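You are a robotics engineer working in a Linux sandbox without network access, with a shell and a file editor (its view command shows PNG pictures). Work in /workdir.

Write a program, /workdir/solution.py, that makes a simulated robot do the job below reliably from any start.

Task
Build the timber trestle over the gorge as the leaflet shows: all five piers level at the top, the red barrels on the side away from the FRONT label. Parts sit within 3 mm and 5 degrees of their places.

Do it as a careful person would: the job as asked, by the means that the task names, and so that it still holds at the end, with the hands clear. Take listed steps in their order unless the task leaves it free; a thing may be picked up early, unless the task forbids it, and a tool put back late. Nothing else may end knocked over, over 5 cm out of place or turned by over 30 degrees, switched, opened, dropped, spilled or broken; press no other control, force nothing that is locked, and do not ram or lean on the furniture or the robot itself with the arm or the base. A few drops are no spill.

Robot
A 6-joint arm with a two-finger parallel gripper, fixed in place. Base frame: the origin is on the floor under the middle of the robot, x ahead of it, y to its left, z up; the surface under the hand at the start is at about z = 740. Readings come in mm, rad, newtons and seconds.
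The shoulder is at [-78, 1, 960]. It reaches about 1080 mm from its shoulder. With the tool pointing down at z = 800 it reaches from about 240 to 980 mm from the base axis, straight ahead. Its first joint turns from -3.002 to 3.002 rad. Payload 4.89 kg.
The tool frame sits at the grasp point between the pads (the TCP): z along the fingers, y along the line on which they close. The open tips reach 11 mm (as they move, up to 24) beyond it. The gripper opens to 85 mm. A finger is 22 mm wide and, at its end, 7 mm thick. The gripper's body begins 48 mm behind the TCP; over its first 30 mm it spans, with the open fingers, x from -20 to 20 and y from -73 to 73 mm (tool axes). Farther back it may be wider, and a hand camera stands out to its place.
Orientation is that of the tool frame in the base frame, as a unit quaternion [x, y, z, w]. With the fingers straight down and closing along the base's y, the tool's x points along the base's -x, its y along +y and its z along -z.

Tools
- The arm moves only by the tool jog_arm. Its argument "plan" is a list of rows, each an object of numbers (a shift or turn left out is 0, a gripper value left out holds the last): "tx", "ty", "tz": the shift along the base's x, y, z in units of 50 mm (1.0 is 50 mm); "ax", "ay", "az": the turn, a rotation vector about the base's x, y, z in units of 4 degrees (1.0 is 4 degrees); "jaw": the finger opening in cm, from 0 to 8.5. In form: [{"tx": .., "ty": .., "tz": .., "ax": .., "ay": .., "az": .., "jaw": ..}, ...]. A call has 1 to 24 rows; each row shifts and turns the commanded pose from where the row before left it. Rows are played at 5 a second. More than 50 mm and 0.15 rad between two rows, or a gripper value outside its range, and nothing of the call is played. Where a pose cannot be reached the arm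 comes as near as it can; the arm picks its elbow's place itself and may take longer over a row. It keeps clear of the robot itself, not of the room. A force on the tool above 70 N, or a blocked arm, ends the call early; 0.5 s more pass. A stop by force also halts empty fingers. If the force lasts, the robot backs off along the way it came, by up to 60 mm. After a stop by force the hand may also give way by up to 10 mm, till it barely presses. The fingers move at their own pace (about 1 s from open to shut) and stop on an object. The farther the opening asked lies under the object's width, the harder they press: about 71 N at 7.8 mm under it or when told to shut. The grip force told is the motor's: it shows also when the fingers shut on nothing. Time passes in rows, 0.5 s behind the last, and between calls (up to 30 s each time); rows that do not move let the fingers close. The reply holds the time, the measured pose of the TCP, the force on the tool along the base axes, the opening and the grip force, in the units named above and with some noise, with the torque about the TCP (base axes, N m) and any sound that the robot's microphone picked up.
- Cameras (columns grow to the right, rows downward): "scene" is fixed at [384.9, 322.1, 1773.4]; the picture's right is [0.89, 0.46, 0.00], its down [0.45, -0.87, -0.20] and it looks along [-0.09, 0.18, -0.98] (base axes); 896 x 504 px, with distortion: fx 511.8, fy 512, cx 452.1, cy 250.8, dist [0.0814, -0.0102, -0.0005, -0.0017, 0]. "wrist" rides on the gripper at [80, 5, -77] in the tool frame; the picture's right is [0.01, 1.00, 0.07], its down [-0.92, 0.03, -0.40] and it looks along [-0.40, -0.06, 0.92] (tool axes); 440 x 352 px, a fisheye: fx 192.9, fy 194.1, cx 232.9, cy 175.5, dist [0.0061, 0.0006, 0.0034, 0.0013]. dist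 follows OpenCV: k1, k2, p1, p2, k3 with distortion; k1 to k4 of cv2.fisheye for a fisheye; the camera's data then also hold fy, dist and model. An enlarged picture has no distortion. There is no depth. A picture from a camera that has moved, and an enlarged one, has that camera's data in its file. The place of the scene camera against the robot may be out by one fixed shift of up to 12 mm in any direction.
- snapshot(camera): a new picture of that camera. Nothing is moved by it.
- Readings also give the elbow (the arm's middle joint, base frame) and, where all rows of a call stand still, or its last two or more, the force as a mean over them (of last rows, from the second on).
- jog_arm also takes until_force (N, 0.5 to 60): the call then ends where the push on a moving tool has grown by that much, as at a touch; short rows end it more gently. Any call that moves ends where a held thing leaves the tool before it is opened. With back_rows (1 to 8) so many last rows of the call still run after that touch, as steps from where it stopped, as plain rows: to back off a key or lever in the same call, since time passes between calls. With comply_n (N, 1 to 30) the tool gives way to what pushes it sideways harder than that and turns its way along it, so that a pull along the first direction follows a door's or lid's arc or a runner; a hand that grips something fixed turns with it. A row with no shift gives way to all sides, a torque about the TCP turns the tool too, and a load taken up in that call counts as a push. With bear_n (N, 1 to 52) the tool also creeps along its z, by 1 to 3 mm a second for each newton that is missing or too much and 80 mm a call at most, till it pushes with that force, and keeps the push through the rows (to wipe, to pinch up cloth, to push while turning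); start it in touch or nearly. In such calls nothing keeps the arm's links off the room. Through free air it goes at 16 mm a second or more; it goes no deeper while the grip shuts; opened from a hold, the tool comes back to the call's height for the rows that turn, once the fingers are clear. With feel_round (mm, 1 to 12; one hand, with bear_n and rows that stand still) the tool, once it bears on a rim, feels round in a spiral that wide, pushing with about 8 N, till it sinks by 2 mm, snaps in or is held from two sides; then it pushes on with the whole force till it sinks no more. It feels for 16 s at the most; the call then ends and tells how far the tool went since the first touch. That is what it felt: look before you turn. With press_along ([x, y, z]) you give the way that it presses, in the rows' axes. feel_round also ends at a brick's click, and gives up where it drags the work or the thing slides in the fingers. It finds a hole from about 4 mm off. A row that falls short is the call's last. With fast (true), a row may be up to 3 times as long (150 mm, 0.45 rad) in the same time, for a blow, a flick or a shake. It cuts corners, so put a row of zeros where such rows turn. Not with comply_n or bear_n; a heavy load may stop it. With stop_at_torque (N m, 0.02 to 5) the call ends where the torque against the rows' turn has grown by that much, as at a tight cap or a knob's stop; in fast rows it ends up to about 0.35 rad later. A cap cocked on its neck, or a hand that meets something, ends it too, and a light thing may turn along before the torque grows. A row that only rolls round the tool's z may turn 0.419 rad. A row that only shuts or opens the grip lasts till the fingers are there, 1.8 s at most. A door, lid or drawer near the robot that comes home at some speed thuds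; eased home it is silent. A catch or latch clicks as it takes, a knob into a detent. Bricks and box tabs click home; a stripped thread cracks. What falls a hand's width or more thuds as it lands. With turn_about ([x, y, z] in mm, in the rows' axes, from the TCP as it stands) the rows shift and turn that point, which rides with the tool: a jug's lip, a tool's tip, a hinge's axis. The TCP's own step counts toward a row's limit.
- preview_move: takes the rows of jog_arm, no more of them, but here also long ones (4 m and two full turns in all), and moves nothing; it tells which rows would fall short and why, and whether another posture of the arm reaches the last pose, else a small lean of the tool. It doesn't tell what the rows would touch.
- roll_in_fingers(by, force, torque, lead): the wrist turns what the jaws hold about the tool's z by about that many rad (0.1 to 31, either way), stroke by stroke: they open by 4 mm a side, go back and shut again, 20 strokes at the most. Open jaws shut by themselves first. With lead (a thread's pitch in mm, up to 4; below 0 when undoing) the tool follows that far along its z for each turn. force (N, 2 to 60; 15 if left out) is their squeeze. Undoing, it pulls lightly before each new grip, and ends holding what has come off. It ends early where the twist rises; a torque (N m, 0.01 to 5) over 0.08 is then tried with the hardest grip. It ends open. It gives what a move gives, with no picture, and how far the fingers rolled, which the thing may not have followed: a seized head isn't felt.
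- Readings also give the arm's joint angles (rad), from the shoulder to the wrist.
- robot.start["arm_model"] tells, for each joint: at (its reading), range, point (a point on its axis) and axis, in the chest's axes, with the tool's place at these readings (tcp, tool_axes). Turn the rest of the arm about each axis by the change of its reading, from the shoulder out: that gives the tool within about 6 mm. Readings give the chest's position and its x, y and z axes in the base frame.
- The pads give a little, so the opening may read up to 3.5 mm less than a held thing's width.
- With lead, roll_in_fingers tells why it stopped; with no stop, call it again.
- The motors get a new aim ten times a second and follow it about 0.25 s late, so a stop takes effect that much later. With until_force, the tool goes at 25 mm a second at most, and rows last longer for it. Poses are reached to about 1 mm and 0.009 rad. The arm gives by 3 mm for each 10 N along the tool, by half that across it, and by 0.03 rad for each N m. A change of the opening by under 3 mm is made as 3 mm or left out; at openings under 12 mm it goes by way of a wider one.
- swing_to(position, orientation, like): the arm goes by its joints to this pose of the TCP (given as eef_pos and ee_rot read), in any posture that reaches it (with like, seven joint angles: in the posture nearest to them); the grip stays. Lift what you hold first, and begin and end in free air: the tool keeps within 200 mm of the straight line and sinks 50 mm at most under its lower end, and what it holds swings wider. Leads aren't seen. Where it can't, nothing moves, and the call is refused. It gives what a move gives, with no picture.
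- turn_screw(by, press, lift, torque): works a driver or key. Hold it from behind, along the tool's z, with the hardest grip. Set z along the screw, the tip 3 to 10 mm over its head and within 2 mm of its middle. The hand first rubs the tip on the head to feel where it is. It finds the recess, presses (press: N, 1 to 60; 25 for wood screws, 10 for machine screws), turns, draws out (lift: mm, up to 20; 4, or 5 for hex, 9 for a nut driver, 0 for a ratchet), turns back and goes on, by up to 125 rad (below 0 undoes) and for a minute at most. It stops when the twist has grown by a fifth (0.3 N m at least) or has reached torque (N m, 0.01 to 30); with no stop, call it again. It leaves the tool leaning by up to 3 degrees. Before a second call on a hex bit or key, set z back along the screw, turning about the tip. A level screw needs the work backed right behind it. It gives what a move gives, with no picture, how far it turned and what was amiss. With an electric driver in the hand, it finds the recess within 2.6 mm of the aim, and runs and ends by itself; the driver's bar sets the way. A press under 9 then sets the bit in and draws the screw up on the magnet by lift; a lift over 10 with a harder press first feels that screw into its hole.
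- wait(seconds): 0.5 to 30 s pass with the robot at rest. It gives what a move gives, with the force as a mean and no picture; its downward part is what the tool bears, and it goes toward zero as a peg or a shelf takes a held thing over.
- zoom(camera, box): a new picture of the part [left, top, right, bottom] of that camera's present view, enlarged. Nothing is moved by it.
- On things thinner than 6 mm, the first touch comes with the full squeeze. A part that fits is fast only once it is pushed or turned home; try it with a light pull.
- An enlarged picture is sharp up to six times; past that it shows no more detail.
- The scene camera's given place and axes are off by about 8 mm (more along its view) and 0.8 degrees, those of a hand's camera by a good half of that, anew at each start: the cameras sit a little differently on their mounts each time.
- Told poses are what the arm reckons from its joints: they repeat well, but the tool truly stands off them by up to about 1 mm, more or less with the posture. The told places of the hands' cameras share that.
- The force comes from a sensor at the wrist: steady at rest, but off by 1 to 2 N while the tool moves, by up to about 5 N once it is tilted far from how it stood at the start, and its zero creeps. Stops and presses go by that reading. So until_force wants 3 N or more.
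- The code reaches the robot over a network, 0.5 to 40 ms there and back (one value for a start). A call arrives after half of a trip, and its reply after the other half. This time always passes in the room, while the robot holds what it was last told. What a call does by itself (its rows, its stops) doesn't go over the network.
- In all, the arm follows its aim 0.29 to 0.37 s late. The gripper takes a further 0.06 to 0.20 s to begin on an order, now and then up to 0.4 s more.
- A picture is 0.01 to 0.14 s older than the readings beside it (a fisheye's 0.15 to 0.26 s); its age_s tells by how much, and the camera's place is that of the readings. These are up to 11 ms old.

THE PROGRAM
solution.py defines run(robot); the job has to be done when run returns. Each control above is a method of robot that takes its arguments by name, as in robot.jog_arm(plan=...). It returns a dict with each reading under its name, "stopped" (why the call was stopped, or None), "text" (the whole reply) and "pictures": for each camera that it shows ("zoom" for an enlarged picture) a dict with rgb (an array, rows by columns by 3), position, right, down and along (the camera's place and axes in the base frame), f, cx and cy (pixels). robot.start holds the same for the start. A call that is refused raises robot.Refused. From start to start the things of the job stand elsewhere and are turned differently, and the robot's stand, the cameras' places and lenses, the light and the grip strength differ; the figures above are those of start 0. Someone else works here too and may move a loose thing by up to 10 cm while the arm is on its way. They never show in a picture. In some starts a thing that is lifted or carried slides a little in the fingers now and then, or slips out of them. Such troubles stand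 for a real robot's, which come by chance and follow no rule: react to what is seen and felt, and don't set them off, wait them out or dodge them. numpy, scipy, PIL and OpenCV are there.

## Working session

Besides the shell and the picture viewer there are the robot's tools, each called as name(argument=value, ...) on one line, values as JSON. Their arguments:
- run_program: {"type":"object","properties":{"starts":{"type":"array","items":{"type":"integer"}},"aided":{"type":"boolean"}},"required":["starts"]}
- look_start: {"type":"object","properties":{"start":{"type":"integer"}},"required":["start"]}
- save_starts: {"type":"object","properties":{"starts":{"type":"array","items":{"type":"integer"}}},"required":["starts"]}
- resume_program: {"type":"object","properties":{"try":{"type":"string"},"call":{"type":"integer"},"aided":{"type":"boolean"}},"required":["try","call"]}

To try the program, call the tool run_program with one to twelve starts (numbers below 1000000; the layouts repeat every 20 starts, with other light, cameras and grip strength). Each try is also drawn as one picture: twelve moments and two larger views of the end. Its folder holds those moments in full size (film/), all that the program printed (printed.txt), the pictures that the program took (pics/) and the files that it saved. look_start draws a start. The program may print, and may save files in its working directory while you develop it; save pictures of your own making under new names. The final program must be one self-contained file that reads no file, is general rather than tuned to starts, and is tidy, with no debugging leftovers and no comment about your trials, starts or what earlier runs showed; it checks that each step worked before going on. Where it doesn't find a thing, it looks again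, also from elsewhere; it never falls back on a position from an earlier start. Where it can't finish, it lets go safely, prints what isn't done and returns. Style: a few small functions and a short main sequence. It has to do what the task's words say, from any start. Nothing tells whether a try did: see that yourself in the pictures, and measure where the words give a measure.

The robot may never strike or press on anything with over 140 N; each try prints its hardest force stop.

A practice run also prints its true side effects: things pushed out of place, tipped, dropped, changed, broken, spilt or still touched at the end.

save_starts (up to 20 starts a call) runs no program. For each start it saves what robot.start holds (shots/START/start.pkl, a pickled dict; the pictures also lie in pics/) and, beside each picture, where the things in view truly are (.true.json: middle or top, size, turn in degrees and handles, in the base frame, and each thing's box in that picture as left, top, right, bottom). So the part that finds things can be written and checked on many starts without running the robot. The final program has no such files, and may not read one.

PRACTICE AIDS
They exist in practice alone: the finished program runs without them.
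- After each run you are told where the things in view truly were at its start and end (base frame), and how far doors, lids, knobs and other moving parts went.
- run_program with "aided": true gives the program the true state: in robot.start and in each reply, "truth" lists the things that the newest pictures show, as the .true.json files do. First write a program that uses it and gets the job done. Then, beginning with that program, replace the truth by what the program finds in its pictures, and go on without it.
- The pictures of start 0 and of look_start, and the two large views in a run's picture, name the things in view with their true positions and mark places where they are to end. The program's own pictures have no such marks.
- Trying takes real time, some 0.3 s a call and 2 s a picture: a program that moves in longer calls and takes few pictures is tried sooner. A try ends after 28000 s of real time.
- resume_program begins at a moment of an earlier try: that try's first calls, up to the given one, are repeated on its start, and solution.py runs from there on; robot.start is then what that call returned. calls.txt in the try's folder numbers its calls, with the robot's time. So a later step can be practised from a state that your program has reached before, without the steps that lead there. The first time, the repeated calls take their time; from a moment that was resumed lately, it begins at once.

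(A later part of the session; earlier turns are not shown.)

```bash
cd /workdir && cat src/3_arm.py src/4_kit.py
```

```text
# ---------------------------------------------------------------- the arm

class Trouble(Exception):
    """A step did not work out."""


SHOULDER = np.array([60., 0., 960.])
UPPER_ARM, FOREARM, SIDE_OFFSET, WRIST_LINK, HAND_LENGTH = 425, 392, 134, 100, 242


def wrist_joints(tool):
    """The places of the wrist's joints from the hand inward, and the heading of the arm's first joint."""
    hand = tool[:3, 3] - HAND_LENGTH * tool[:3, 2]
    x, y, _ = hand - SHOULDER
    heading = np.arctan2(y, x) - np.arcsin(min(SIDE_OFFSET / np.hypot(x, y), 1))
    side = np.array([-np.sin(heading), np.cos(heading), 0])
    middle = hand - WRIST_LINK * unit(np.cross(tool[:3, 2], side))
    return np.array([hand, middle, middle - SIDE_OFFSET * side]), np.degrees(heading)


def posture(tool):
    """The tool's lean from straight down (a rotation vector), its yaw within the wrist's range, and
    what is left of the wrist's range (degrees) and of the arm's stretch (mm)."""
    lean = unit(np.array([tool[1, 2], -tool[0, 2], 0])) * tilt_of(tool @ DOWN)
    (hand, middle, forearm), heading = wrist_joints(tool)
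    roll = np.degrees(np.arctan2((middle - hand) @ tool[:3, 1], (middle - hand) @ tool[:3, 0]))
    yaw = heading + roll + (yaw_of(turn(*-lean) @ tool @ DOWN) - heading - roll + 180) % 360 - 180
    span = np.array([norm((forearm - SHOULDER)[:2]), (forearm - SHOULDER)[2]])
    least_pitch = np.radians(max(.375 * heading - 41.5, -14.5))    # farther back, the elbow meets the robot's body
    elbow = UPPER_ARM * np.array([np.sin(least_pitch), np.cos(least_pitch)])
    stretch = min(UPPER_ARM + FOREARM - 8 - norm(span), span[0] - 130, norm(span - elbow) - FOREARM)
    return lean, yaw, 168 - abs(roll), stretch


def reachable(tool):
    return min(posture(tool)[2:]) > 0


def upright(tool):
    """The pose with the fingers straight down, if it leans much."""
    lean, yaw = posture(tool)[:2]
    heading = wrist_joints(shift(*tool[:3, 3]) @ DOWN)[1]
    return tool if norm(lean) < 20 else shift(*tool[:3, 3]) @ turn(z=np.clip(yaw, heading - 160, heading + 160)) @ DOWN


def path(start, end, step=35., swing=7.):
    """Poses along a straight line from start to end that turn the way the wrist can."""
    (lean0, yaw0), (lean1, yaw1) = posture(start)[:2], posture(end)[:2]
    way = end[:3, 3] - start[:3, 3]
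    count = int(max(norm(way) / step, (abs(yaw1 - yaw0) + norm(lean1 - lean0)) / swing)) + 1
    return [shift(*start[:3, 3] + t * way) @ turn(*lean0 + t * (lean1 - lean0)) @ turn(z=yaw0 + t * (yaw1 - yaw0)) @ DOWN
            for t in np.linspace(0, 1, count + 1)]


def within_reach(tool):
    """The pose, moved level towards the middle of the arm's range until the arm gets there."""
    outward = tool[:2, 3] - SHOULDER[:2]
    step = 10 * unit(outward) * np.sign(550 - norm(outward))
    poses = (shift(*k * step) @ tool for k in range(45))
    return next((pose for pose in poses if posture(pose)[3] > 8), tool)


class Arm:
    """Moves the tool to poses and takes pictures. `aim` is the commanded pose."""

    def __init__(self, robot):
        self.robot, self.reading = robot, robot.start
        self.calls = 0  #DEV
        self.aim, self.lens, self.trim = self.tool, robot.start['pictures']['wrist'], np.eye(4)
        self.first_view = View(self.lens)
        self.mount = inv(self.tool) @ self.first_view.told

    @property
    def tool(self):
        return shift(*self.reading['eef_pos']) @ turn(*Rotation.from_quat(self.reading['ee_rot']).as_rotvec(degrees=True))

    @property
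    def opening(self):
        return self.reading['gripper_width']

    @property
    def loaded(self):
        return self.reading['finger_force'] > 5 and self.opening > 4

    def call(self, control, **arguments):
        self.calls += 1  #DEV
        try:
            return getattr(self.robot, control)(**arguments)
        except self.robot.Refused as refusal:
            raise Trouble(f'the robot refused: {refusal}') from refusal

    def play(self, rows, goal, **options):
        """Plays rows that lead to the goal; gives why the arm stopped short, or None."""
        stop = None
        while rows and not stop:
            self.reading, rows = self.call('jog_arm', plan=rows[:24], **options), rows[24:]
            stop = self.reading['stopped']
        if not stop and norm((self.tool - goal)[:3, 3]) > 2 and not options:
            e = norm((self.tool - goal)[:3, 3]); why = [l for l in self.reading['text'].split('\n') if 'out of reach' in l]  #DEV
            self.reading = self.call('wait', seconds=.7)
            print('  settle %.1f -> %.1f' % (e, norm((self.tool - goal)[:3, 3])), why)  #DEV
        if not stop and norm((self.tool - goal)[:3, 3]) > 8:
            stop = 'the arm fell short'
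        self.aim = self.tool if stop else goal
        return stop

    def move(self, *goals, step=35., **options):
        poses = [self.aim]
        for goal in goals:
            tightest = min(path(poses[-1], goal)[1:], key=lambda pose: posture(pose)[3])
            for stage in [within_reach(tightest)] * int(posture(tightest)[3] < -4) + [goal]:
                if not np.allclose(poses[-1], stage):
                    poses += path(poses[-1], stage, step)[1:]
        steps = [np.r_[(b - a)[:3, 3] / 50, turn_of(b @ inv(a)) / 4] for a, b in zip(poses, poses[1:] + poses[-1:])]
        rows = [dict(zip(('tx', 'ty', 'tz', 'ax', 'ay', 'az'), row.tolist())) for row in steps]
        return self.play(rows, goals[-1], **options)

    def go(self, *goals, **options):
        """A move that has to arrive."""
        if stop := self.move(*goals, **options):
            raise Trouble(stop)

    def home_in(self, goal):
        """Goes to a pose and, while the play in the joints leaves the tool off it, makes up for half of that."""
        self.go(goal, step=5.)
        for _ in range(5):
            if norm((self.tool - goal)[:3, 3] * (1, 1, .4)) > .5 or norm(turn_of(self.tool @ inv(goal))) > .5:
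                self.aim = (goal + self.tool) / 2
                self.go(goal)

    def holds(self, width):
        return -3.8 < self.opening - width < 1.3

    def jaws(self, opening):
        self.play([{'jaw': float(np.clip(opening, 0, 85)) / 10}, {'tx': 0}, {'tx': 0}], self.aim)

    def would_see(self, tool, points, screens):
        """Which points the hand camera would see closely from a tool pose."""
        view = copy(self.first_view)
        view.told, view.screens = tool @ self.mount, [(hand_screen(round(self.opening)), tool)]
        return view.sees(points, screens, norm(points - view.eye, axis=1) < 235)

    def zoom(self, low, high):
        """A picture of the directions between two points of the plane 1 ahead of the camera."""
        lens, wanted = self.lens, np.array([low, high])
        focal, centre, asked = np.array([lens['f'], lens['fy']]), np.array([lens['cx'], lens['cy']]), wanted
        for _ in range(8):
            angles = unit(asked) * np.arctan(norm(asked, axis=1, keepdims=True))
            corners = grid(*angles.T)
            corners = unit(corners) * np.tan(np.minimum(norm(corners, axis=1, keepdims=True), 1.3))
            asked = asked + .6 * (wanted - (corners.min(0), corners.max(0)))
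        size = np.array(lens['rgb'].shape[1::-1])
        pixels = np.clip(angles * focal + centre, [[0], [20]], [size - 20, size])
        picture = self.call('zoom', camera='wrist', box=pixels.ravel().tolist())['pictures']['zoom']
        v = View(picture, self.trim, [(hand_screen(round(self.opening)), self.tool)]); v.opening = round(self.opening); return v  #DEV
        return View(picture, self.trim, [(hand_screen(round(self.opening)), self.tool)])

    def look(self, points, span=.8, margin=.08):
        """Pictures that cover the points, each at most `span` wide on the plane 1 ahead."""
        local = apply(inv(self.tool @ self.mount @ self.trim), points)
        spots = local[:, :2] / np.maximum(local[:, 2:], 1)
        spots = spots[norm(spots / (1.25, 1.1), axis=1) < 1]
        if not len(spots):
            return []
        low, extent = spots.min(0), np.ptp(spots, axis=0) + 1e-6
        cells = ((spots - low) / extent * np.ceil(extent / span)).astype(int)
        groups = [spots[(cells == cell).all(1)] for cell in np.unique(cells, axis=0)]
        return [self.zoom(group.min(0) - margin, group.max(0) + margin)
                for group in groups if len(group) > .04 * len(spots)]


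# ---------------------------------------------------------------- finding the kit

TABLE_Z = 740    # roughly; the true height is measured


def station(kit, x, y, z, yaw, lean):
    """A tool pose to look from, given in the kit's frame."""
    return within_reach(shift(*kit[:3, 3]) @ turn(z=yaw_of(kit)) @ shift(x, y, z) @ turn(z=yaw) @ turn(y=-lean) @ DOWN)


def search_gorge(views, frame, reach, yaws, cell):
    """The score, pose and scale of the gorge's best match in pictures taken from one place."""
    edges = EdgeMap([views], frame, -np.array(reach), reach, cell)
    return max(((*found, scale) for scale in (.89, .92, .95, .98, 1.01, 1.04)
                for found in edges.search(Solid(*gorge_shape(), scale, 6.), np.eye(4), yaws, 1)),
               key=lambda found: found[0], default=(0, frame, 1))


def spot_gorge(arm, aside):
    """The gorge's score and rough pose in the scene camera, with the arm swung aside by so many degrees."""
    height, width = arm.robot.start['pictures']['scene']['rgb'].shape[:2]
    x, y, _ = arm.robot.start['eef_pos']
    ahead = turn(z=np.degrees(np.arctan2(y, x)))
    if aside:
        arm.go(shift(z=max(1080 - arm.aim[2, 3], 0)) @ arm.aim, within_reach(turn(z=aside) @ ahead @ shift(400, 0, 1080) @ DOWN))
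    view = View(arm.call('zoom', camera='scene', box=[0, 0, width, height])['pictures']['zoom'])
    score, pose, _ = search_gorge([view], ahead @ shift(650, 0, TABLE_Z + 9) @ turn(z=-90), (750, 500), (-90, 90), 3.)
    return score, pose @ turn(z=180 * (pose[:2, 1] @ pose[:2, 3] < 0))


def measure_gorge(arm, rough):
    """The gorge's pose, scale and share of edges found. Seeing it from all sides also trims the hand camera."""
    gorge, points = Solid(*gorge_shape(), step=4.), grid(np.arange(-200, 201, 20), (-55, 55), (20, 66))
    arm.trim[:] = np.eye(4)
    arm.go(shift(z=max(1050 - arm.aim[2, 3], 0)) @ arm.aim, station(rough, 0, -10, 300, 90, 0))
    views = arm.look(apply(rough, points * (1.2, 1.5, 1)), span=.7)
    _, pose, scale = search_gorge(views, rough, (340, 200), (-10, 10), 2.)
    fits = [fit(gorge, pose @ turn(z=yaw) @ np.diag([scale] * 3 + [1]), views, (5, 5, 10, .6, .6, 2), (2, 1, .5))
            for yaw in (0, 180)]
    pose, eye = max(fits, key=lambda result: result[1])[0], views[0].eye
    pose = shift(*pose[:3, 3]) @ turn(z=yaw_of(pose)) @ np.diag([scale] * 3 + [1])
    guesses = [shift(*eye) @ np.diag([size] * 3 + [1]) @ shift(*-eye) @ pose for size in np.arange(.92, 1.09, .015)]
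    for place in ((-70, -70, 220, 55, 15), (-70, -10, 210, 5, 0), (-210, 0, 220, 90, -15), (0, -130, 170, 90, 28),
                  (210, -10, 220, 90, -5), (70, -20, 200, 178, 0)):
        arm.go(station(pose, *place))
        views += arm.look(apply(pose, points), margin=.03)
        fits = [fit(gorge, guess, views, (3, 3, 3, .01, .01, 1), (3, 2, 1.5)) for guess in guesses]
        pose, support = fit(gorge, max(fits, key=lambda result: result[1])[0], views,
                            (5, 5, 5, .005, .005, 1, 1, 3, 3, 3, .4, .4, .4), (4, 3, 2, 1.2, .7, .5))
        guesses = [pose]
    return shift(*pose[:3, 3]) @ turn(z=yaw_of(pose)), norm(pose[:3, 0]), support


def find_kit(arm):
    """The kit's pose and scale."""
    for aside, least in ((0, .46), (-30, .42), (30, .35), (-50, 0)):
        score, rough = spot_gorge(arm, aside)
        print('spot', aside, score)  #DEV
        if score > least:
            pose, scale, support = measure_gorge(arm, rough)
            print('gorge support', support)  #DEV
            if support > .5:
                return pose, scale
    raise Trouble('the gorge was not found')


def survey(arm, kit, count):
    """Pictures of the board and the table around it, by station; each spot shows from two or more.
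    Each survey, by its count, looks from other places."""
    stations, reach = [], 560 + 60 * (count > 0)
    for k, x in enumerate(np.linspace(400, -400, 6) + (0, 40, -40)[count % 3]):
        y = (-105, -10)[(k + count) % 2]
        arm.go(station(kit, x, y, 310, 90, -8 - y / 10))
        area = grid(np.linspace(max(x - 240, -reach), min(x + 240, reach), 13), np.linspace(260 - reach, 170, 13), (0,))
        stations.append(arm.look(apply(kit, area), span=.85, margin=.06))
    return stations
```

```bash
cd /workdir && cat src/5_site.py
```

```text
# ---------------------------------------------------------------- the parts and their places

@dataclass(eq=False)
class Grip:
    point: tuple
    axis: np.ndarray         # along which the fingers close
    cost: float
    reach: float = np.inf    # they take only what lies this near the point along the axis
    square: bool = True      # the pads lie flat, so the part does not turn as they shut


@dataclass(eq=False)
class Kind:
    name: str
    solid: Solid
    least: float           # the share of its edges that has to show
    depth: float = 0.      # how far it goes into its seat
    grips: tuple = ()
    layer: int = 0         # parts of a higher layer cover it
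    symmetry: int = 1      # about its z
    topples: tuple = ()    # rotation vectors of the other ways in which it can lie
    flips: tuple = ()      # rotation vectors after which it looks much the same
    clues: tuple = ()      # these give votes for or against its lying the way up that it seems to
    mimics: tuple = ()     # shifts after which it looks much the same
    teeter: float = 0.     # let go when rolled by so many degrees, it still falls back
    redness: float = -1.   # the least log(red / green) of its faces
    hue_play: float = .11  # how far the light shifts its tint
    tint = None            # known once it has been seen closely

    def __post_init__(self):
        self.twins = [turn(z=360 * k / self.symmetry) for k in range(self.symmetry)]
        self.rests = [turn(*rest) for rest in ((), *self.topples)]
        self.rolls_unseen = (90,) in self.flips

    def has_colour(self, tints):
        return (tints[..., 0] > self.redness) & (self.tint is None or norm(tints - self.tint, axis=-1) < self.hue_play)

    def near_colour(self, view, size=13):
        return cv2.dilate(cv2.medianBlur(self.has_colour(view.tints).astype(np.uint8), 3), np.ones((size, size)))

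    def sifted(self, view):
        """The view with only those edges left that have its colour beside them."""
        view = copy(view)
        view.tensor = view.tensor * self.near_colour(view, 7)[..., None]
        return view

    def lying(self, rest):
        """The pose in which it lies that way on z = 0, with its middle over the origin."""
        pose = rest @ shift(*-self.solid.middle)
        return shift(z=-apply(pose, self.solid.corners)[:, 2].min()) @ pose


@dataclass(eq=False)
class Part:
    kind: Kind
    pose: np.ndarray
    score: float = 0.

    @property
    def body(self):
        return self.kind.solid, self.pose

    @property
    def middle(self):
        return apply(self.pose, self.kind.solid.middle)

    @property
    def points(self):
        return apply(self.pose, self.kind.solid.points)

    @property
    def flesh(self):
        """Points a little under its faces."""
        at, normals = self.kind.solid.skin.transpose(1, 0, 2)
        return apply(self.pose, at - 2 * normals)

    def turned(self, *vector):
        """The part turned about its middle and its own axes, with its lowest point as high as before."""
        middle = shift(*self.kind.solid.middle)
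        part = Part(self.kind, self.pose @ middle @ turn(*vector) @ inv(middle))
        return Part(self.kind, shift(z=self.points[:, 2].min() - part.points[:, 2].min()) @ part.pose)

    def rolled(self, angle):
        """The part rolled about its own x on what it lies on."""
        way = np.cross(self.pose[:3, 0], Z) * np.radians(angle) * np.ptp(self.points[:, 2]) / 2
        return Part(self.kind, shift(*way) @ self.turned(angle).pose)

    def tints(self, views, screens=()):
        """The colours that the pictures show on its faces."""
        at, normals = apply(self.pose, self.kind.solid.skin[:, 0]), self.kind.solid.skin[:, 1] @ self.pose[:3, :3].T
        tints = [np.zeros((1, 2))]
        for view in views:
            if (seen := view.sees(at, screens, (unit(view.eye - at) * normals).sum(1) > .3)).any():
                tints.append(sample(view.tints, view.project(at[None, seen]))[0])
        return np.vstack(tints)

    def colour_share(self, views, screens=()):
        return self.kind.has_colour(self.tints(views, screens)).mean()

    def overlaps(self, other):
        inside, corners = apply(inv(other.pose), self.flesh), other.kind.solid.corners
        return ((inside > corners.min(0) - 1) & (inside < corners.max(0) + 1)).all(1).mean() > .25

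    def miss(self, place):
        """How far it is from a place, in mm and in degrees."""
        angle = min(norm(turn_of(inv(place.pose @ twin) @ self.pose)) for twin in self.kind.twins)
        if self.kind.symmetry > 2:
            angle = tilt_of(inv(place.pose) @ self.pose)
        return np.array([norm(self.middle - place.middle), angle])


def strip_along(part, view, screens, y, z, half):
    """The brightness of a strip along a face or a corner of a stringer, in 1 x 0.1 mm cells, as far as it is well seen."""
    middle, extent = part.kind.solid.middle, np.ptp(part.kind.solid.corners, axis=0) / 2
    line = apply(part.pose, middle + extent * grid(np.arange(-1, 1, 1 / extent[0]), (y,), (z,)))
    facing = all(side * way > .3 for side, way in zip((y, z), unit((apply(inv(part.pose), view.eye) - middle)[1:])) if side)
    across = np.arange(-half, half, .1)[:, None] * unit(np.cross(line[0] - view.eye, part.pose[:3, 0]))
    line = line[view.sees(line, screens, facing & (norm(line - view.eye, axis=1) < 240))]
    return sample(view.rgb, view.project(line[:, None] + across)).mean(2) if len(line) > 45 else None


def bevel_clues(part, view, screens):
    """A stringer's lower corners are bevelled: they show two lines where the upper ones show one."""
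    for y, z in product((-1, 1), (-1, 1)):
        if (strip := strip_along(part, view, screens, y, z, 3.5)) is not None:
            steps = abs(np.diff(np.sqrt(strip.mean(0))))
            first = steps[20:50].argmax() + 20
            second = steps[abs(abs(np.arange(len(steps)) - first) - 16.5) < 3].max()
            yield z * max(1 - second / (.12 * steps[first]), -1)


def bolt_clues(part, view, screens):
    """A stringer has small dark bolt heads on its sides only."""
    y, z = max(((1, 0), (-1, 0), (0, 1), (0, -1)), key=part.pose[2, 1:3].dot)
    if (strip := strip_along(part, view, screens, y, z, 2.5)) is not None:
        darkness = 1 - strip[3:-3] / np.minimum(strip[:-6], strip[6:]).clip(1)
        yield (abs(y) - abs(z)) * np.clip(10 * (darkness.max() - .17), -1, 1)


def hole_clues(part, view, screens):
    """A barrel's lower end has a dark hole in the middle."""
    for end in (-1, 1):
        z = max(end * part.kind.solid.corners[:, 2].max(), 0)
        rings = apply(part.pose, lathe([(1, z), (4.5, z)], 12))
        if end * unit(apply(inv(part.pose), view.eye))[2] > .35 and view.sees(rings, screens).all():
            inner, outer = sample(view.rgb, view.project(rings.reshape(12, 2, 3))).mean((0, 2))
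            yield end * np.clip(6 * (inner / outer - .85), -1, 1)


def scaled_kind(scale, name, shape, least, depth, grips, **more):
    grips = [replace(grip, point=scale * np.array(grip.point), reach=scale * grip.reach) for grip in grips]
    return Kind(name, Solid(*shape, scale), least, scale * depth, grips, **more)


def pier_kind(scale, rank):
    name, top, plain = ('shortest', 'short', 'medium', 'tall', 'tallest')[rank], pier_height(rank), rank not in (2, 3)
    grips = [Grip((0, 0, top - 3.5), X, 0), *[Grip((0, y, z), X, 4) for y in (-30, 0, 30) for z in (top - 3.5, 5)],
             *[Grip((0, y, top / 2), Z, 9) for y in (-23, 0, 23)],
             *[Grip((x, y, z), Y, 12, 19, False) for x in (-1.5, 1.5) for y in (-26, 26) for z in range(25, top - 20, 5)]]
    grips += [Grip((0, 0, top - 3.5), Y, 5)] if plain else [Grip((x, PIN_Y, top + 1.5), Y, abs(x), 15) for x in (-9, -7.5, 7.5, 9)]
    return scaled_kind(scale, f'{name} pier', pier_shape(rank), .27, 9, grips,
                       symmetry=1 + plain, topples=[(0, 90), (0, -90)][plain:])


def abutment_kind(scale):
    grips = [Grip((0, 0, 17), Y, 0), *[Grip((0, y, 17), X, 1 + abs(y) / 8) for y in (-16, 0, 16)],
             *[Grip((-6, y, 24), Z, 8) for y in (-16, 16)]]
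    return scaled_kind(scale, 'abutment', abutment_shape(), .38, 6.3, grips,
                       topples=[(0, 90), (0, -90), (90,), (-90,)], hue_play=.2)


def stringer_kind(scale):
    grips = [Grip((x, y, z), apply(turn(roll + slant), Y), abs(abs(x) - 84) / 20 + abs(slant) / 4, square=not slant)
             for x in range(-140, 141, 56) for slant in (0, -15, 15, -24, 24)
             for roll, y, z in ((0, 0, 9.5), (90, -2.5, 6), (180, 0, 2.5), (270, 2.5, 6))]
    rolls = [(90,), (180,), (270,)]
    return scaled_kind(scale, 'stringer', stringer_shape(), .47, 16.5, grips, layer=1, symmetry=2, topples=rolls, flips=rolls,
                       mimics=[shift(*side * way) for side in (-1, 1) for way in (5 * X, 10 * X, 3 * Y, 3 * Z)],
                       clues=[bevel_clues, bolt_clues], teeter=21, hue_play=.18)


def deck_kind(scale):
    grips = [grip for x in range(-60, 61, 20) for grip in
             (Grip((x, 0, 9.5), Y, abs(x) / 20), *[Grip((x, y, 13.4), Y, 8 + abs(x) / 10, 8) for y in (-22, 22)])]
    return scaled_kind(scale, 'deck', deck_shape(), .45, 7, grips, layer=2, symmetry=2,
                       mimics=[shift(scale * k * 84 / 9) for k in (-1, -.5, .5, 1)], hue_play=.15)


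def barrel_kind(scale):
    grips = [Grip((0, 0, z), apply(turn(z=yaw), X), abs(z - 10.5)) for yaw in (0, -20, 20) for z in (7.5, 10.5, 13)]
    grips += [Grip((0, y, 9.5), apply(turn(y=slant), X), 8 + y, square=False) for y in (0, 2) for slant in np.arange(1, 8) * 22.5]
    return scaled_kind(scale, 'barrel', barrel_shape(), .5, 6.7, grips, layer=2, symmetry=18,
                       topples=[(90,)], flips=[(180,)], clues=[hole_clues], teeter=20, redness=.45, hue_play=.7)


def leaflet_steps(scale):
    """The kind of part and its pose in the kit's frame for each step, in the leaflet's order."""
    def place(x, y, z, yaw=0):
        return shift(x * scale, y * scale, z * scale) @ turn(z=yaw)

    def pier(rank):
        return pier_kind(scale, rank), place(SOCKET_X[rank], 0, CAP_Z - pier_height(rank))

    abutment, stringer, deck, barrel = abutment_kind(scale), stringer_kind(scale), deck_kind(scale), barrel_kind(scale)
    return [pier(4), (abutment, place(-KEY_X, 0, BANK_Z)), (abutment, place(KEY_X, 0, BANK_Z, 180)),
            pier(2), pier(3), pier(0), pier(1),
            *[(stringer, place(0, y, CAP_Z)) for y in (16, -16)],
            *[(deck, place(x, 0, CAP_Z + 7)) for x in (-87.2, 87.2)],
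            *[(barrel, place(SOCKET_X[rank], PIN_Y, CAP_Z + 3)) for rank in (2, 3)]]


CARRIERS = {11: 3, 12: 4}    # the barrels' steps, and those of the piers that they stand on


def best_of(parts):
    return max(parts, key=lambda part: part.score)


def by_score(parts):
    return sorted(parts, key=lambda part: -part.score)


def distinct(parts):
    """The parts by falling score, without those that overlap a better one."""
    kept = []
    for part in by_score(parts):
        if not any(part.overlaps(better) for better in kept):
            kept.append(part)
    return kept


UNMOVED = (1, 1, .7, .5, 1, 1), (1.5, 1, .5)    # the spread and blurs for a part that should be where it was


class Site:
    """What is known of the table: the board, the gorge, its places, the parts in them and the loose parts."""

    def __init__(self, kit, scale):
        self.kit, self.scale, self.loose, self.built, self.surveys = kit, scale, [], {}, 0
        self.failures = []     # the tool poses at which a grasp did not work
        self.laid_out = []     # the parts as they were first found
        self.left_at = None    # where a part last left the fingers
        self.gorge = Part(Kind('gorge', Solid(*gorge_shape(), scale), .4), kit)
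        self.holders, self.board = Solid(*holders_shape(), scale), Solid([BOARD], scale=scale)
        self.table = scale * BOARD[:, 2].min()
        self.places = [Part(kind, kit @ pose) for kind, pose in leaflet_steps(scale)]
        self.carriers = {self.places[k]: (self.places[j], inv(self.places[j].pose) @ self.places[k].pose)
                         for k, j in CARRIERS.items()}

    @contextmanager
    def trying(self, tool):
        try:
            yield
        except Trouble:
            self.failures.append(tool)
            raise

    def parts(self):
        return [*self.loose, *self.built.values()]

    def bodies(self, *without):
        return [(self.holders, self.kit), *(part.body for part in (self.gorge, *self.parts()) if part not in without)]

    def top_layer(self):
        """The filled places that nothing is built on, with their parts."""
        top = max((place.kind.layer for place in self.built), default=0)
        return {place: part for place, part in self.built.items() if place.kind.layer == top}

    def loosen(self, part):
        self.built = {place: other for place, other in self.built.items() if other is not part}
        self.loose = [other for other in self.loose if other is not part] + [part]

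    def empty(self):
        return [place for k, place in enumerate(self.places) if place not in self.built and k in OPT.get('only', range(13))]  #DEV
        return [place for place in self.places if place not in self.built]

    def missing(self):
        return Counter(place.kind for place in self.places) - Counter(part.kind for part in self.parts())

    def surely_upright(self, part):
        """Whether a part stands as it was laid out, or in one of its places."""
        return tilt_of(part.pose) < 30 and any(other.kind is part.kind and (part.miss(other) < 4).all()
                                               for other in (*self.laid_out, *self.places))

    def match(self, part, views, spread=(4, 4, 2, 3, 3, 5), blurs=(3, 2, 1.2, .7, .5), axes=np.eye(4), start=None):
        start = part.pose if start is None else start
        return Part(part.kind, *fit(part.kind.solid, start, views, spread, blurs, self.bodies(part), axes))

    def measure(self, part, views, spread, axes=np.eye(4), start=None):
        """A close match. Strong edges nearby can draw a wide search off, so narrow ones go first."""
        blurs = (2.5, 1.5, 1, .6, .4, .3, .3)
        matches = [self.match(part, views, spread, blurs[first:], axes, start) for first in (4, 2, 0)]
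        return max(matches, key=lambda match: match.score - .015 * matches.index(match))

    def clash(self, part, match):
        """The share of a part that would lie inside other things if a match of it were right."""
        return np.any([solid.contains(apply(inv(pose), match.flesh)) for solid, pose in self.bodies(part)], 0).mean()

    def among_mimics(self, part, seen, views, blurs):
        """A match of a part, or a better one in a pose that looks much the same."""
        if not part.kind.mimics:
            return seen
        sifted, spread = [part.kind.sifted(view) for view in views], (2, 2, 1, 1, 1, 1)
        for _ in range(3):
            same, *others = (self.match(part, sifted, spread, blurs, start=seen.pose @ mimic)
                             for mimic in (shift(), *part.kind.mimics))
            print('  mimics', *('%.2f' % (other.score - 4 * self.clash(part, other)) for other in (same, *others))) if part in self.loose else 0  #DEV
            best = max(same, *others, key=lambda match: match.score + .01 * (match is same) - 4 * self.clash(part, match))
            if best is same or best.miss(same)[0] < 1:
                break
            seen = self.match(part, views, spread, blurs, start=best.pose)
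        return seen

    def follow_gorge(self, pose):
        """The gorge stands loose: it takes its places and what is built along."""
        moved = pose @ inv(self.gorge.pose)
        for part in (self.gorge, *self.places, *self.built.values()):
            part.pose = moved @ part.pose

    def settled(self, part):
        """The part as it comes to rest on the board and the table."""
        points, middle = part.points[part.points[:, 2] < part.middle[2]], part.middle
        on_board = self.board.contains(apply(inv(self.kit), points) * (1, 1, 0) - Z)
        gaps, lever = points[:, 2] - self.kit[2, 3] - self.table * ~on_board, points - middle
        outer = ConvexHull(np.c_[lever[:, :2], gaps], qhull_options='QJ').vertices
        rise, *tip = linprog([1, 0, 0], np.c_[-np.ones(len(outer)), -lever[outer, 1], lever[outer, 0]], gaps[outer],
                             bounds=[(None, None), (-.2, .2), (-.2, .2)]).x
        return Part(part.kind, shift(*middle + rise * Z) @ turn(*np.degrees(tip)) @ shift(*-middle) @ part.pose)

    def is_propped(self, part):
        return (self.settled(part).miss(part) > (4, 8)).any()

    def at_rest(self, part, seen, views):
        """A close match of a part, laid flat on the board or the table if it fits about as well so."""
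        if self.is_propped(seen):
            return seen
        resting = self.measure(part, views, (2, 2, 1, .1, .1, 2), start=self.settled(seen).pose)
        return resting if resting.score > seen.score - .05 else seen

    def right_way_up(self, part, views):
        """The match of a part or of one of its flips that fits best and has the most clues for it."""
        ways = []
        for start in (part.turned(*flip).pose for flip in ((), *part.kind.flips)):
            way = self.at_rest(part, self.measure(part, views, (3, 3, 2, 4, 2, 3), start, start), views)
            votes = [vote for clue, view in product(part.kind.clues, views) for vote in clue(way, view, self.bodies(part))]
            print('   t%.0f %.2f %+.1f/%d' % (tilt_of(way.pose), way.score, sum(votes), len(votes)), end='')  #DEV
            ways.append(replace(way, score=way.score + .04 * sum(votes) + .02 * way.pose[2, 2]))
        return best_of(ways)

    def guesses(self, kind, views):
        """Parts of this kind that might explain the edges in pictures taken from one place."""
        x = apply(inv(self.kit), views[0].eye)[0]
        edges, found = EdgeMap([views], self.kit, (x - 340, -340), (x + 340, 180), 2.,
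                               lambda view: view.unhidden(self.bodies()) * kind.near_colour(view)), []
        for rest in kind.rests[:1] if kind.rolls_unseen else kind.rests:
            yaws = 0, 360 / (kind.symmetry if rest is kind.rests[0] else 1)
            parts = [Part(kind, pose, score) for score, pose in edges.search(kind.solid, kind.lying(rest), yaws, 25)]
            found += distinct(part for part in parts if part.colour_share(views) > .35)
        for part in by_score(found)[:4]:
            sight = (part.middle - views[0].eye) / (part.middle - views[0].eye)[2]
            yield from (Part(kind, shift(*drop * sight) @ part.pose) for drop in (0, self.table))
            yield self.settled(Part(kind, shift(*self.table / 3 * sight) @ part.pose))

    def polished(self, part, stations):
        """A rough match slid along its length to where it fits best. It scores less if it does not rest
        on the board or the table, or is not seen whole from two places."""
        views = sum(stations, [])
        slid = [self.match(Part(part.kind, part.pose @ shift(x)), views) for x in range(-27, 28, 9)]
        free = self.among_mimics(part, best_of(slid), views, (2, 1.2, .7, .5))
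        resting = best_of(self.match(self.settled(free.turned(*flip)), views, (2, 2, .5, .3, .3, 1), (1.5, 1, .5))
                          for flip in [(), (90,)][:1 + part.kind.rolls_unseen])
        part = resting if resting.score > .8 * free.score else Part(part.kind, free.pose, .8 * free.score)
        sightings = sum(np.any([view.frames(part.points) for view in station], 0) for station in stations)
        return Part(part.kind, part.pose, part.score * np.minimum(sightings / 2, 1).mean())

    def accept(self, parts, views, margin=0., colour=.45):
        """Adds the best of these matches to the loose parts, as far as they are wanted and likely."""
        for part in by_score(parts):
            wanted = part.kind in self.missing() and part.score > part.kind.least + margin
            if wanted and not any(map(part.overlaps, self.parts())) and part.colour_share(views, self.bodies()) > colour:
                self.loose.append(part)

    def check_built(self, views):
        """Empties the places of the top layer whose parts are no longer seen in them."""
        for place, part in self.top_layer().items():
            seen = self.match(part, views, *UNMOVED)
            if seen.score < .9 * part.kind.least or seen.miss(place)[0] > 2.8:
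                print('  unbuilt', part.kind.name, seen.score, seen.miss(place))  #DEV
                del self.built[place]

    def recall(self, views):
        """Looks for the parts where they last were, in the empty places and, for piers, in the holders.
        Gives the matches."""
        empty = self.empty()
        empty = [place for place in self.places if place not in self.built]  #DEV
        held = [Part(place.kind, self.kit @ shift(x * self.scale) @ turn(z=yaw))
                for place in empty if 'pier' in place.kind.name for x in HOLDER_X for yaw in (0, 180)]
        known, self.loose = self.loose, []
        likely = [self.match(part, views, *UNMOVED) for part in known + empty + held]
        for part in likely[:len(known)]:
            part.score *= 1.15
        self.accept(likely, views, .06)
        return likely

    def lying_parts(self, kind, stations):
        """Parts of this kind that might lie on the board or the table."""
        views = sum(stations, [])
        rough = distinct(self.match(guess, views) for station in stations for guess in self.guesses(kind, station))
        return [self.polished(part, stations) for part in rough[:6]]
```

```bash
cd /workdir && cat src/6_plan.py
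```

```text
# ---------------------------------------------------------------- planning

BALL = 62 * unit(grid((-1, 0, 1), (-1, 0, 1), (-1, 0)))
PAD_SPOTS = ((0, 6.5, 0), (0, 3.5, 1.5), (8.5, 2.5, 4), (-8.5, 2.5, 4))    # across the pad, from its tip, cost
NO_LOAD = np.zeros((0, 3))


class Room:
    """The heights of everything around the kit but some parts, in mm squares."""

    def __init__(self, site, *without):
        self.site, self.back, self.tried = site, shift(900, 700) @ inv(site.kit), {}
        heights = self.heights = np.full((1800, 1200), site.table, np.float32)
        self.heights[555:1245, 800:] = np.minimum(2 * np.arange(400), 265)    # the leaflet leans back in here
        for solid, pose in ((site.board, site.kit), *site.bodies(*without)):
            for hull in solid.hulls:
                self.add(hull, self.back @ pose)
        self.widened = lru_cache(None)(lambda margin: cv2.dilate(heights, np.ones((2 * margin + 1,) * 2)))

    def add(self, hull, pose):
        corners, planes = apply(pose, hull.points)[:, :2], hull.equations @ inv(pose)
        (x0, y0), (x1, y1) = np.clip([corners.min(0), corners.max(0) + 2], 0, self.heights.shape).astype(int)
        upper, patch = planes[:, 2] > -1e-9, self.heights[x0:x1, y0:y1]
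        levels = (.5 - planes[:, 3:] - planes[:, :2] @ grid(range(x0, x1), range(y0, y1)).T) / (planes[:, 2:3] + 1e-9)
        top, bottom = levels[upper].min(0), levels[~upper].max(0)
        np.maximum(patch, np.where(top > bottom, top - .5, -np.inf).reshape(patch.shape), out=patch)

    def gaps(self, points, margin):
        """How far the points are above whatever lies within `margin` to their sides."""
        x, y, z = apply(self.back, points).T
        return z - self.widened(margin)[x.round().clip(0, 1799).astype(int), y.round().clip(0, 1199).astype(int)]

    def covers(self, part):
        return (self.gaps(part.flesh, 0) < -8).mean() > .012

    def hand_gap(self, tool, opening, margin, load=NO_LOAD):
        joints = (wrist_joints(tool)[0][:, None] + BALL).reshape(-1, 3)
        return self.gaps(np.vstack([apply(tool, hand_solid(round(opening)).points), apply(tool, load), joints]), margin).min()

    def stops(self, kind):
        """Ways to put a part down where it rests firmly, is easy to reach and has little around it."""
        site = self.site
        spots = apply(self.back @ site.kit, site.scale * grid(range(-380, 381, 8), range(-198, 80, 8), (0,)))
        stretch = abs(norm(apply(inv(self.back), spots) - SHOULDER, axis=1) - 620)
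        for rest, yaw in product(kind.rests, range(0, 360, 45)):
            pose = inv(site.kit) @ site.settled(Part(kind, site.kit @ turn(z=yaw) @ kind.lying(rest))).pose
            points = apply(pose, [*kind.solid.corners, *kind.solid.skin[:150, 0]])
            cells, z = tuple((spots[:, None] + points)[..., :2].astype(int).T), points[:, 2:]
            level = (self.widened(3)[cells] - z).max(0)
            levers = np.array([apply(turn(z=angle), points)[:, :1] for angle in range(0, 360, 45)])
            footing, full = ((levers * touch).max(1).min(0) for touch in (self.heights[cells] - z > level - 1.5, z < 1.5))
            around = sum((self.widened(margin)[cells].max(0) - level) * 15 / margin for margin in (12, 25, 70))
            firm = (footing >= min(14, .9 * full)) & (abs(level - 8) < 9)
            overhang = (self.widened(3)[cells] < level - 6).mean(0)
            bother = np.where(firm, around + level * z.max() / 10 + stretch / 20 + 100 * overhang, np.inf)
            if bother.min() < np.inf:
                yield Part(kind, inv(self.back) @ shift(*spots[bother.argmin(), :2], level[bother.argmin()]) @ pose)

    def ledges(self, kind):
        """Ways to lay a stringer from bank to bank in front of the piers, where a finger can be under it."""
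        spot = self.site.gorge.pose @ shift(0, -49.5 * self.site.scale, (BANK_Z + .5) * self.site.scale)
        return [Part(kind, spot @ kind.lying(rest)) for rest in kind.rests if kind.name == 'stringer']


@dataclass(eq=False)
class Grasp:
    pose: np.ndarray    # of the tool, in the part's frame
    width: float
    play: float         # by how much the rest of the part lets the jaws open
    cost: float
    square: bool

    def bite(self, kind):
        """How far the part reaches up between the fingers."""
        points = apply(inv(self.pose), kind.solid.points)
        return tip_reach(self.width) - points[abs(points[:, 0]) < 12, 2].min(initial=20)

    def load(self, kind):
        """The part's points in the tool frame, also as they would be after sliding most of its bite."""
        points = apply(inv(self.pose), kind.solid.points)
        return np.vstack([points, points + .7 * self.bite(kind) * Z])


def grasp_at(kind, grip, tips, cost):
    """The grasp with the finger tips at about this pose, or None if the part does not fit into the hand."""
    x, y, z = apply(inv(tips), kind.solid.points).T
    between = y[(abs(x) < 11) & (z < 0) & (abs(y) < grip.reach)]
    if not len(between) or (width := np.ptp(between)) > 78:
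        return None
    middle = between.min() + width / 2
    outside = abs(y - middle) - width / 2
    play = (outside - np.where(z < -6, 15, 7))[(abs(x) < 12.5) & (z < 0) & (abs(y) > grip.reach)].min(initial=84.9 - width)
    if play < 6 or ((abs(x) < 23) & ((z < -65) | (z < -34) & (outside > 1))).any():
        return None
    end_unseen = ((x - 80) / (z + 101)).max() > .35
    return Grasp(tips @ shift(0, middle, -tip_reach(width)), width, play, grip.cost + cost + 2 * end_unseen, grip.square)


@lru_cache(None)
def grasps_of(kind):
    """The ways to hold a kind of part, and as arrays their poses, their costs and which are square."""
    grasps = []
    for grip, side, angle in product(kind.grips, (1, -1), range(0, 360, 10)):
        ahead, pose = apply(turn(*angle * grip.axis), np.eye(3)[abs(grip.axis).argmin()]), shift(*grip.point)
        pose[:3, :3] = np.transpose([np.cross(side * grip.axis, ahead), side * grip.axis, ahead])
        grasps += filter(None, (grasp_at(kind, grip, pose @ shift(across, 0, depth), cost) for across, depth, cost in PAD_SPOTS))
    return grasps, *map(np.array, zip(*((grasp.pose, grasp.cost, grasp.square) for grasp in grasps)))


def jaw_room(room, tool, grasp):
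    """By how much the jaws can be open beyond a grasp's width at this pose; 0 if the hand cannot go there."""
    before, width = tool @ shift(z=-30), grasp.width
    if room.hand_gap(tool, width, 1) > .5 and all(map(reachable, (tool, before, shift(z=30) @ tool))):
        for extra, margin, gap in ((14, 5, 1.5), (10, 2, 1), (6, 1, 0)):
            if extra <= grasp.play and all(room.hand_gap(pose, width + extra, margin) > gap for pose in (tool, before)):
                return extra
    return 0


def tightness(room, tool, grasp):
    """The effort for the lack of room around the fingers and of the wrist's range at this pose."""
    key = tool.round(2).tobytes(), round(grasp.width)
    if key not in room.tried:
        extra = jaw_room(room, tool, grasp)
        room.tried[key] = 18 / extra - 18 / 14 + 9 / (posture(tool)[2] + 2) if extra else np.inf
    return room.tried[key]


def best_grasp(room, stays, square=False):
    """The effort and the easiest grasp in which a part can be held at all these stays."""
    grasps, poses, costs, squares = grasps_of(stays[0].kind)
    tools = np.array([stay.pose for stay in stays])[:, None] @ poses
    lean = np.degrees(np.arccos(-tools[..., 2, 2].clip(-1, 1)))
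    camera_behind = tools[..., :3, 0] @ room.site.kit[:3, 1]
    efforts = lean / (4 + 8 * squares) + (lean / 30) ** 2 + .3 * camera_behind
    efforts[lean > 69.5] = np.inf
    for failed in room.site.failures:
        efforts += 6 * np.exp(-(norm((tools - failed)[..., :3, 2:], axis=2) @ (2.5, .05)) ** 2)
    camera_low = np.maximum(-tools[-1, :, 2, 0] - .2, 0)
    efforts = efforts.sum(0) + efforts[-1] + 25 * camera_low + np.where(squares >= square, costs, np.inf)
    best = np.inf, None
    for k in np.argsort(efforts):
        if (effort := efforts[k]) >= best[0]:
            break
        for tool in tools[:, k]:
            effort += effort < best[0] and tightness(room, tool, grasps[k])
        if effort < best[0]:
            best = effort, replace(grasps[k])
    return best


@dataclass(eq=False)
class Move:
    effort: float
    grasp: Grasp
    start: Part    # the part, turned to the twin that the grasp is meant for
    seat: Part
    rest: Part     # where the part settles when it is let go in that seat


def easiest(room, part, seat, square=False):
    starts = [Part(part.kind, part.pose @ twin) for twin in part.kind.twins]
    return min((Move(*best_grasp(room, [start, seat], square), start, seat, seat) for start in starts), key=lambda move: move.effort)


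def effort_left(room, stop, place):
    """How hard it is to get on from a stop: least to the place itself, more if only into the air above it."""
    direct, aloft = (easiest(room, stop, Part(place.kind, shift(z=z) @ place.pose), square=True).effort for z in (0, 100))
    return min(direct, 100 + aloft, 200 + tilt_of(stop.pose))


def plan(room, part, place):
    """The easiest move that brings a part to its place if that is due, or else to a stop from which it is nearer."""
    kind, due = part.kind, place is room.site.empty()[0]
    best = easiest(room, part, place, square=True) if due else Move(np.inf, None, part, place, place)
    if not best.grasp and best_grasp(room, [part])[1]:
        stops = [stop for stop in (*room.stops(kind), *room.ledges(kind)) if (stop.miss(part) > 20).any()]
        onward = {stop: effort_left(room, stop, place) for stop in stops}
        for stop, roll in product(sorted(stops, key=onward.get), {0, kind.teeter, -kind.teeter}):
            if (effort := onward[stop] + abs(roll) / 4) < best.effort:
                move = easiest(room, part, stop.rolled(roll), square=roll != 0)
                best = min(best, replace(move, effort=move.effort + effort, rest=stop), key=lambda move: move.effort)
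    return best


def hindrance(site, part):
    """Another part that lies on this one or keeps the hand from it, or None."""
    def is_free(*gone):
        room = Room(site, part, *gone)
        return not room.covers(part) and best_grasp(room, [part])[1]

    def distance(other):
        return norm(other.points[::15, None] - part.points[::15], axis=2).min()

    others = sorted((other for other in (*site.loose, *site.top_layer().values()) if other is not part), key=distance)
    return None if is_free() else next(filter(is_free, others[:4]), None)
```

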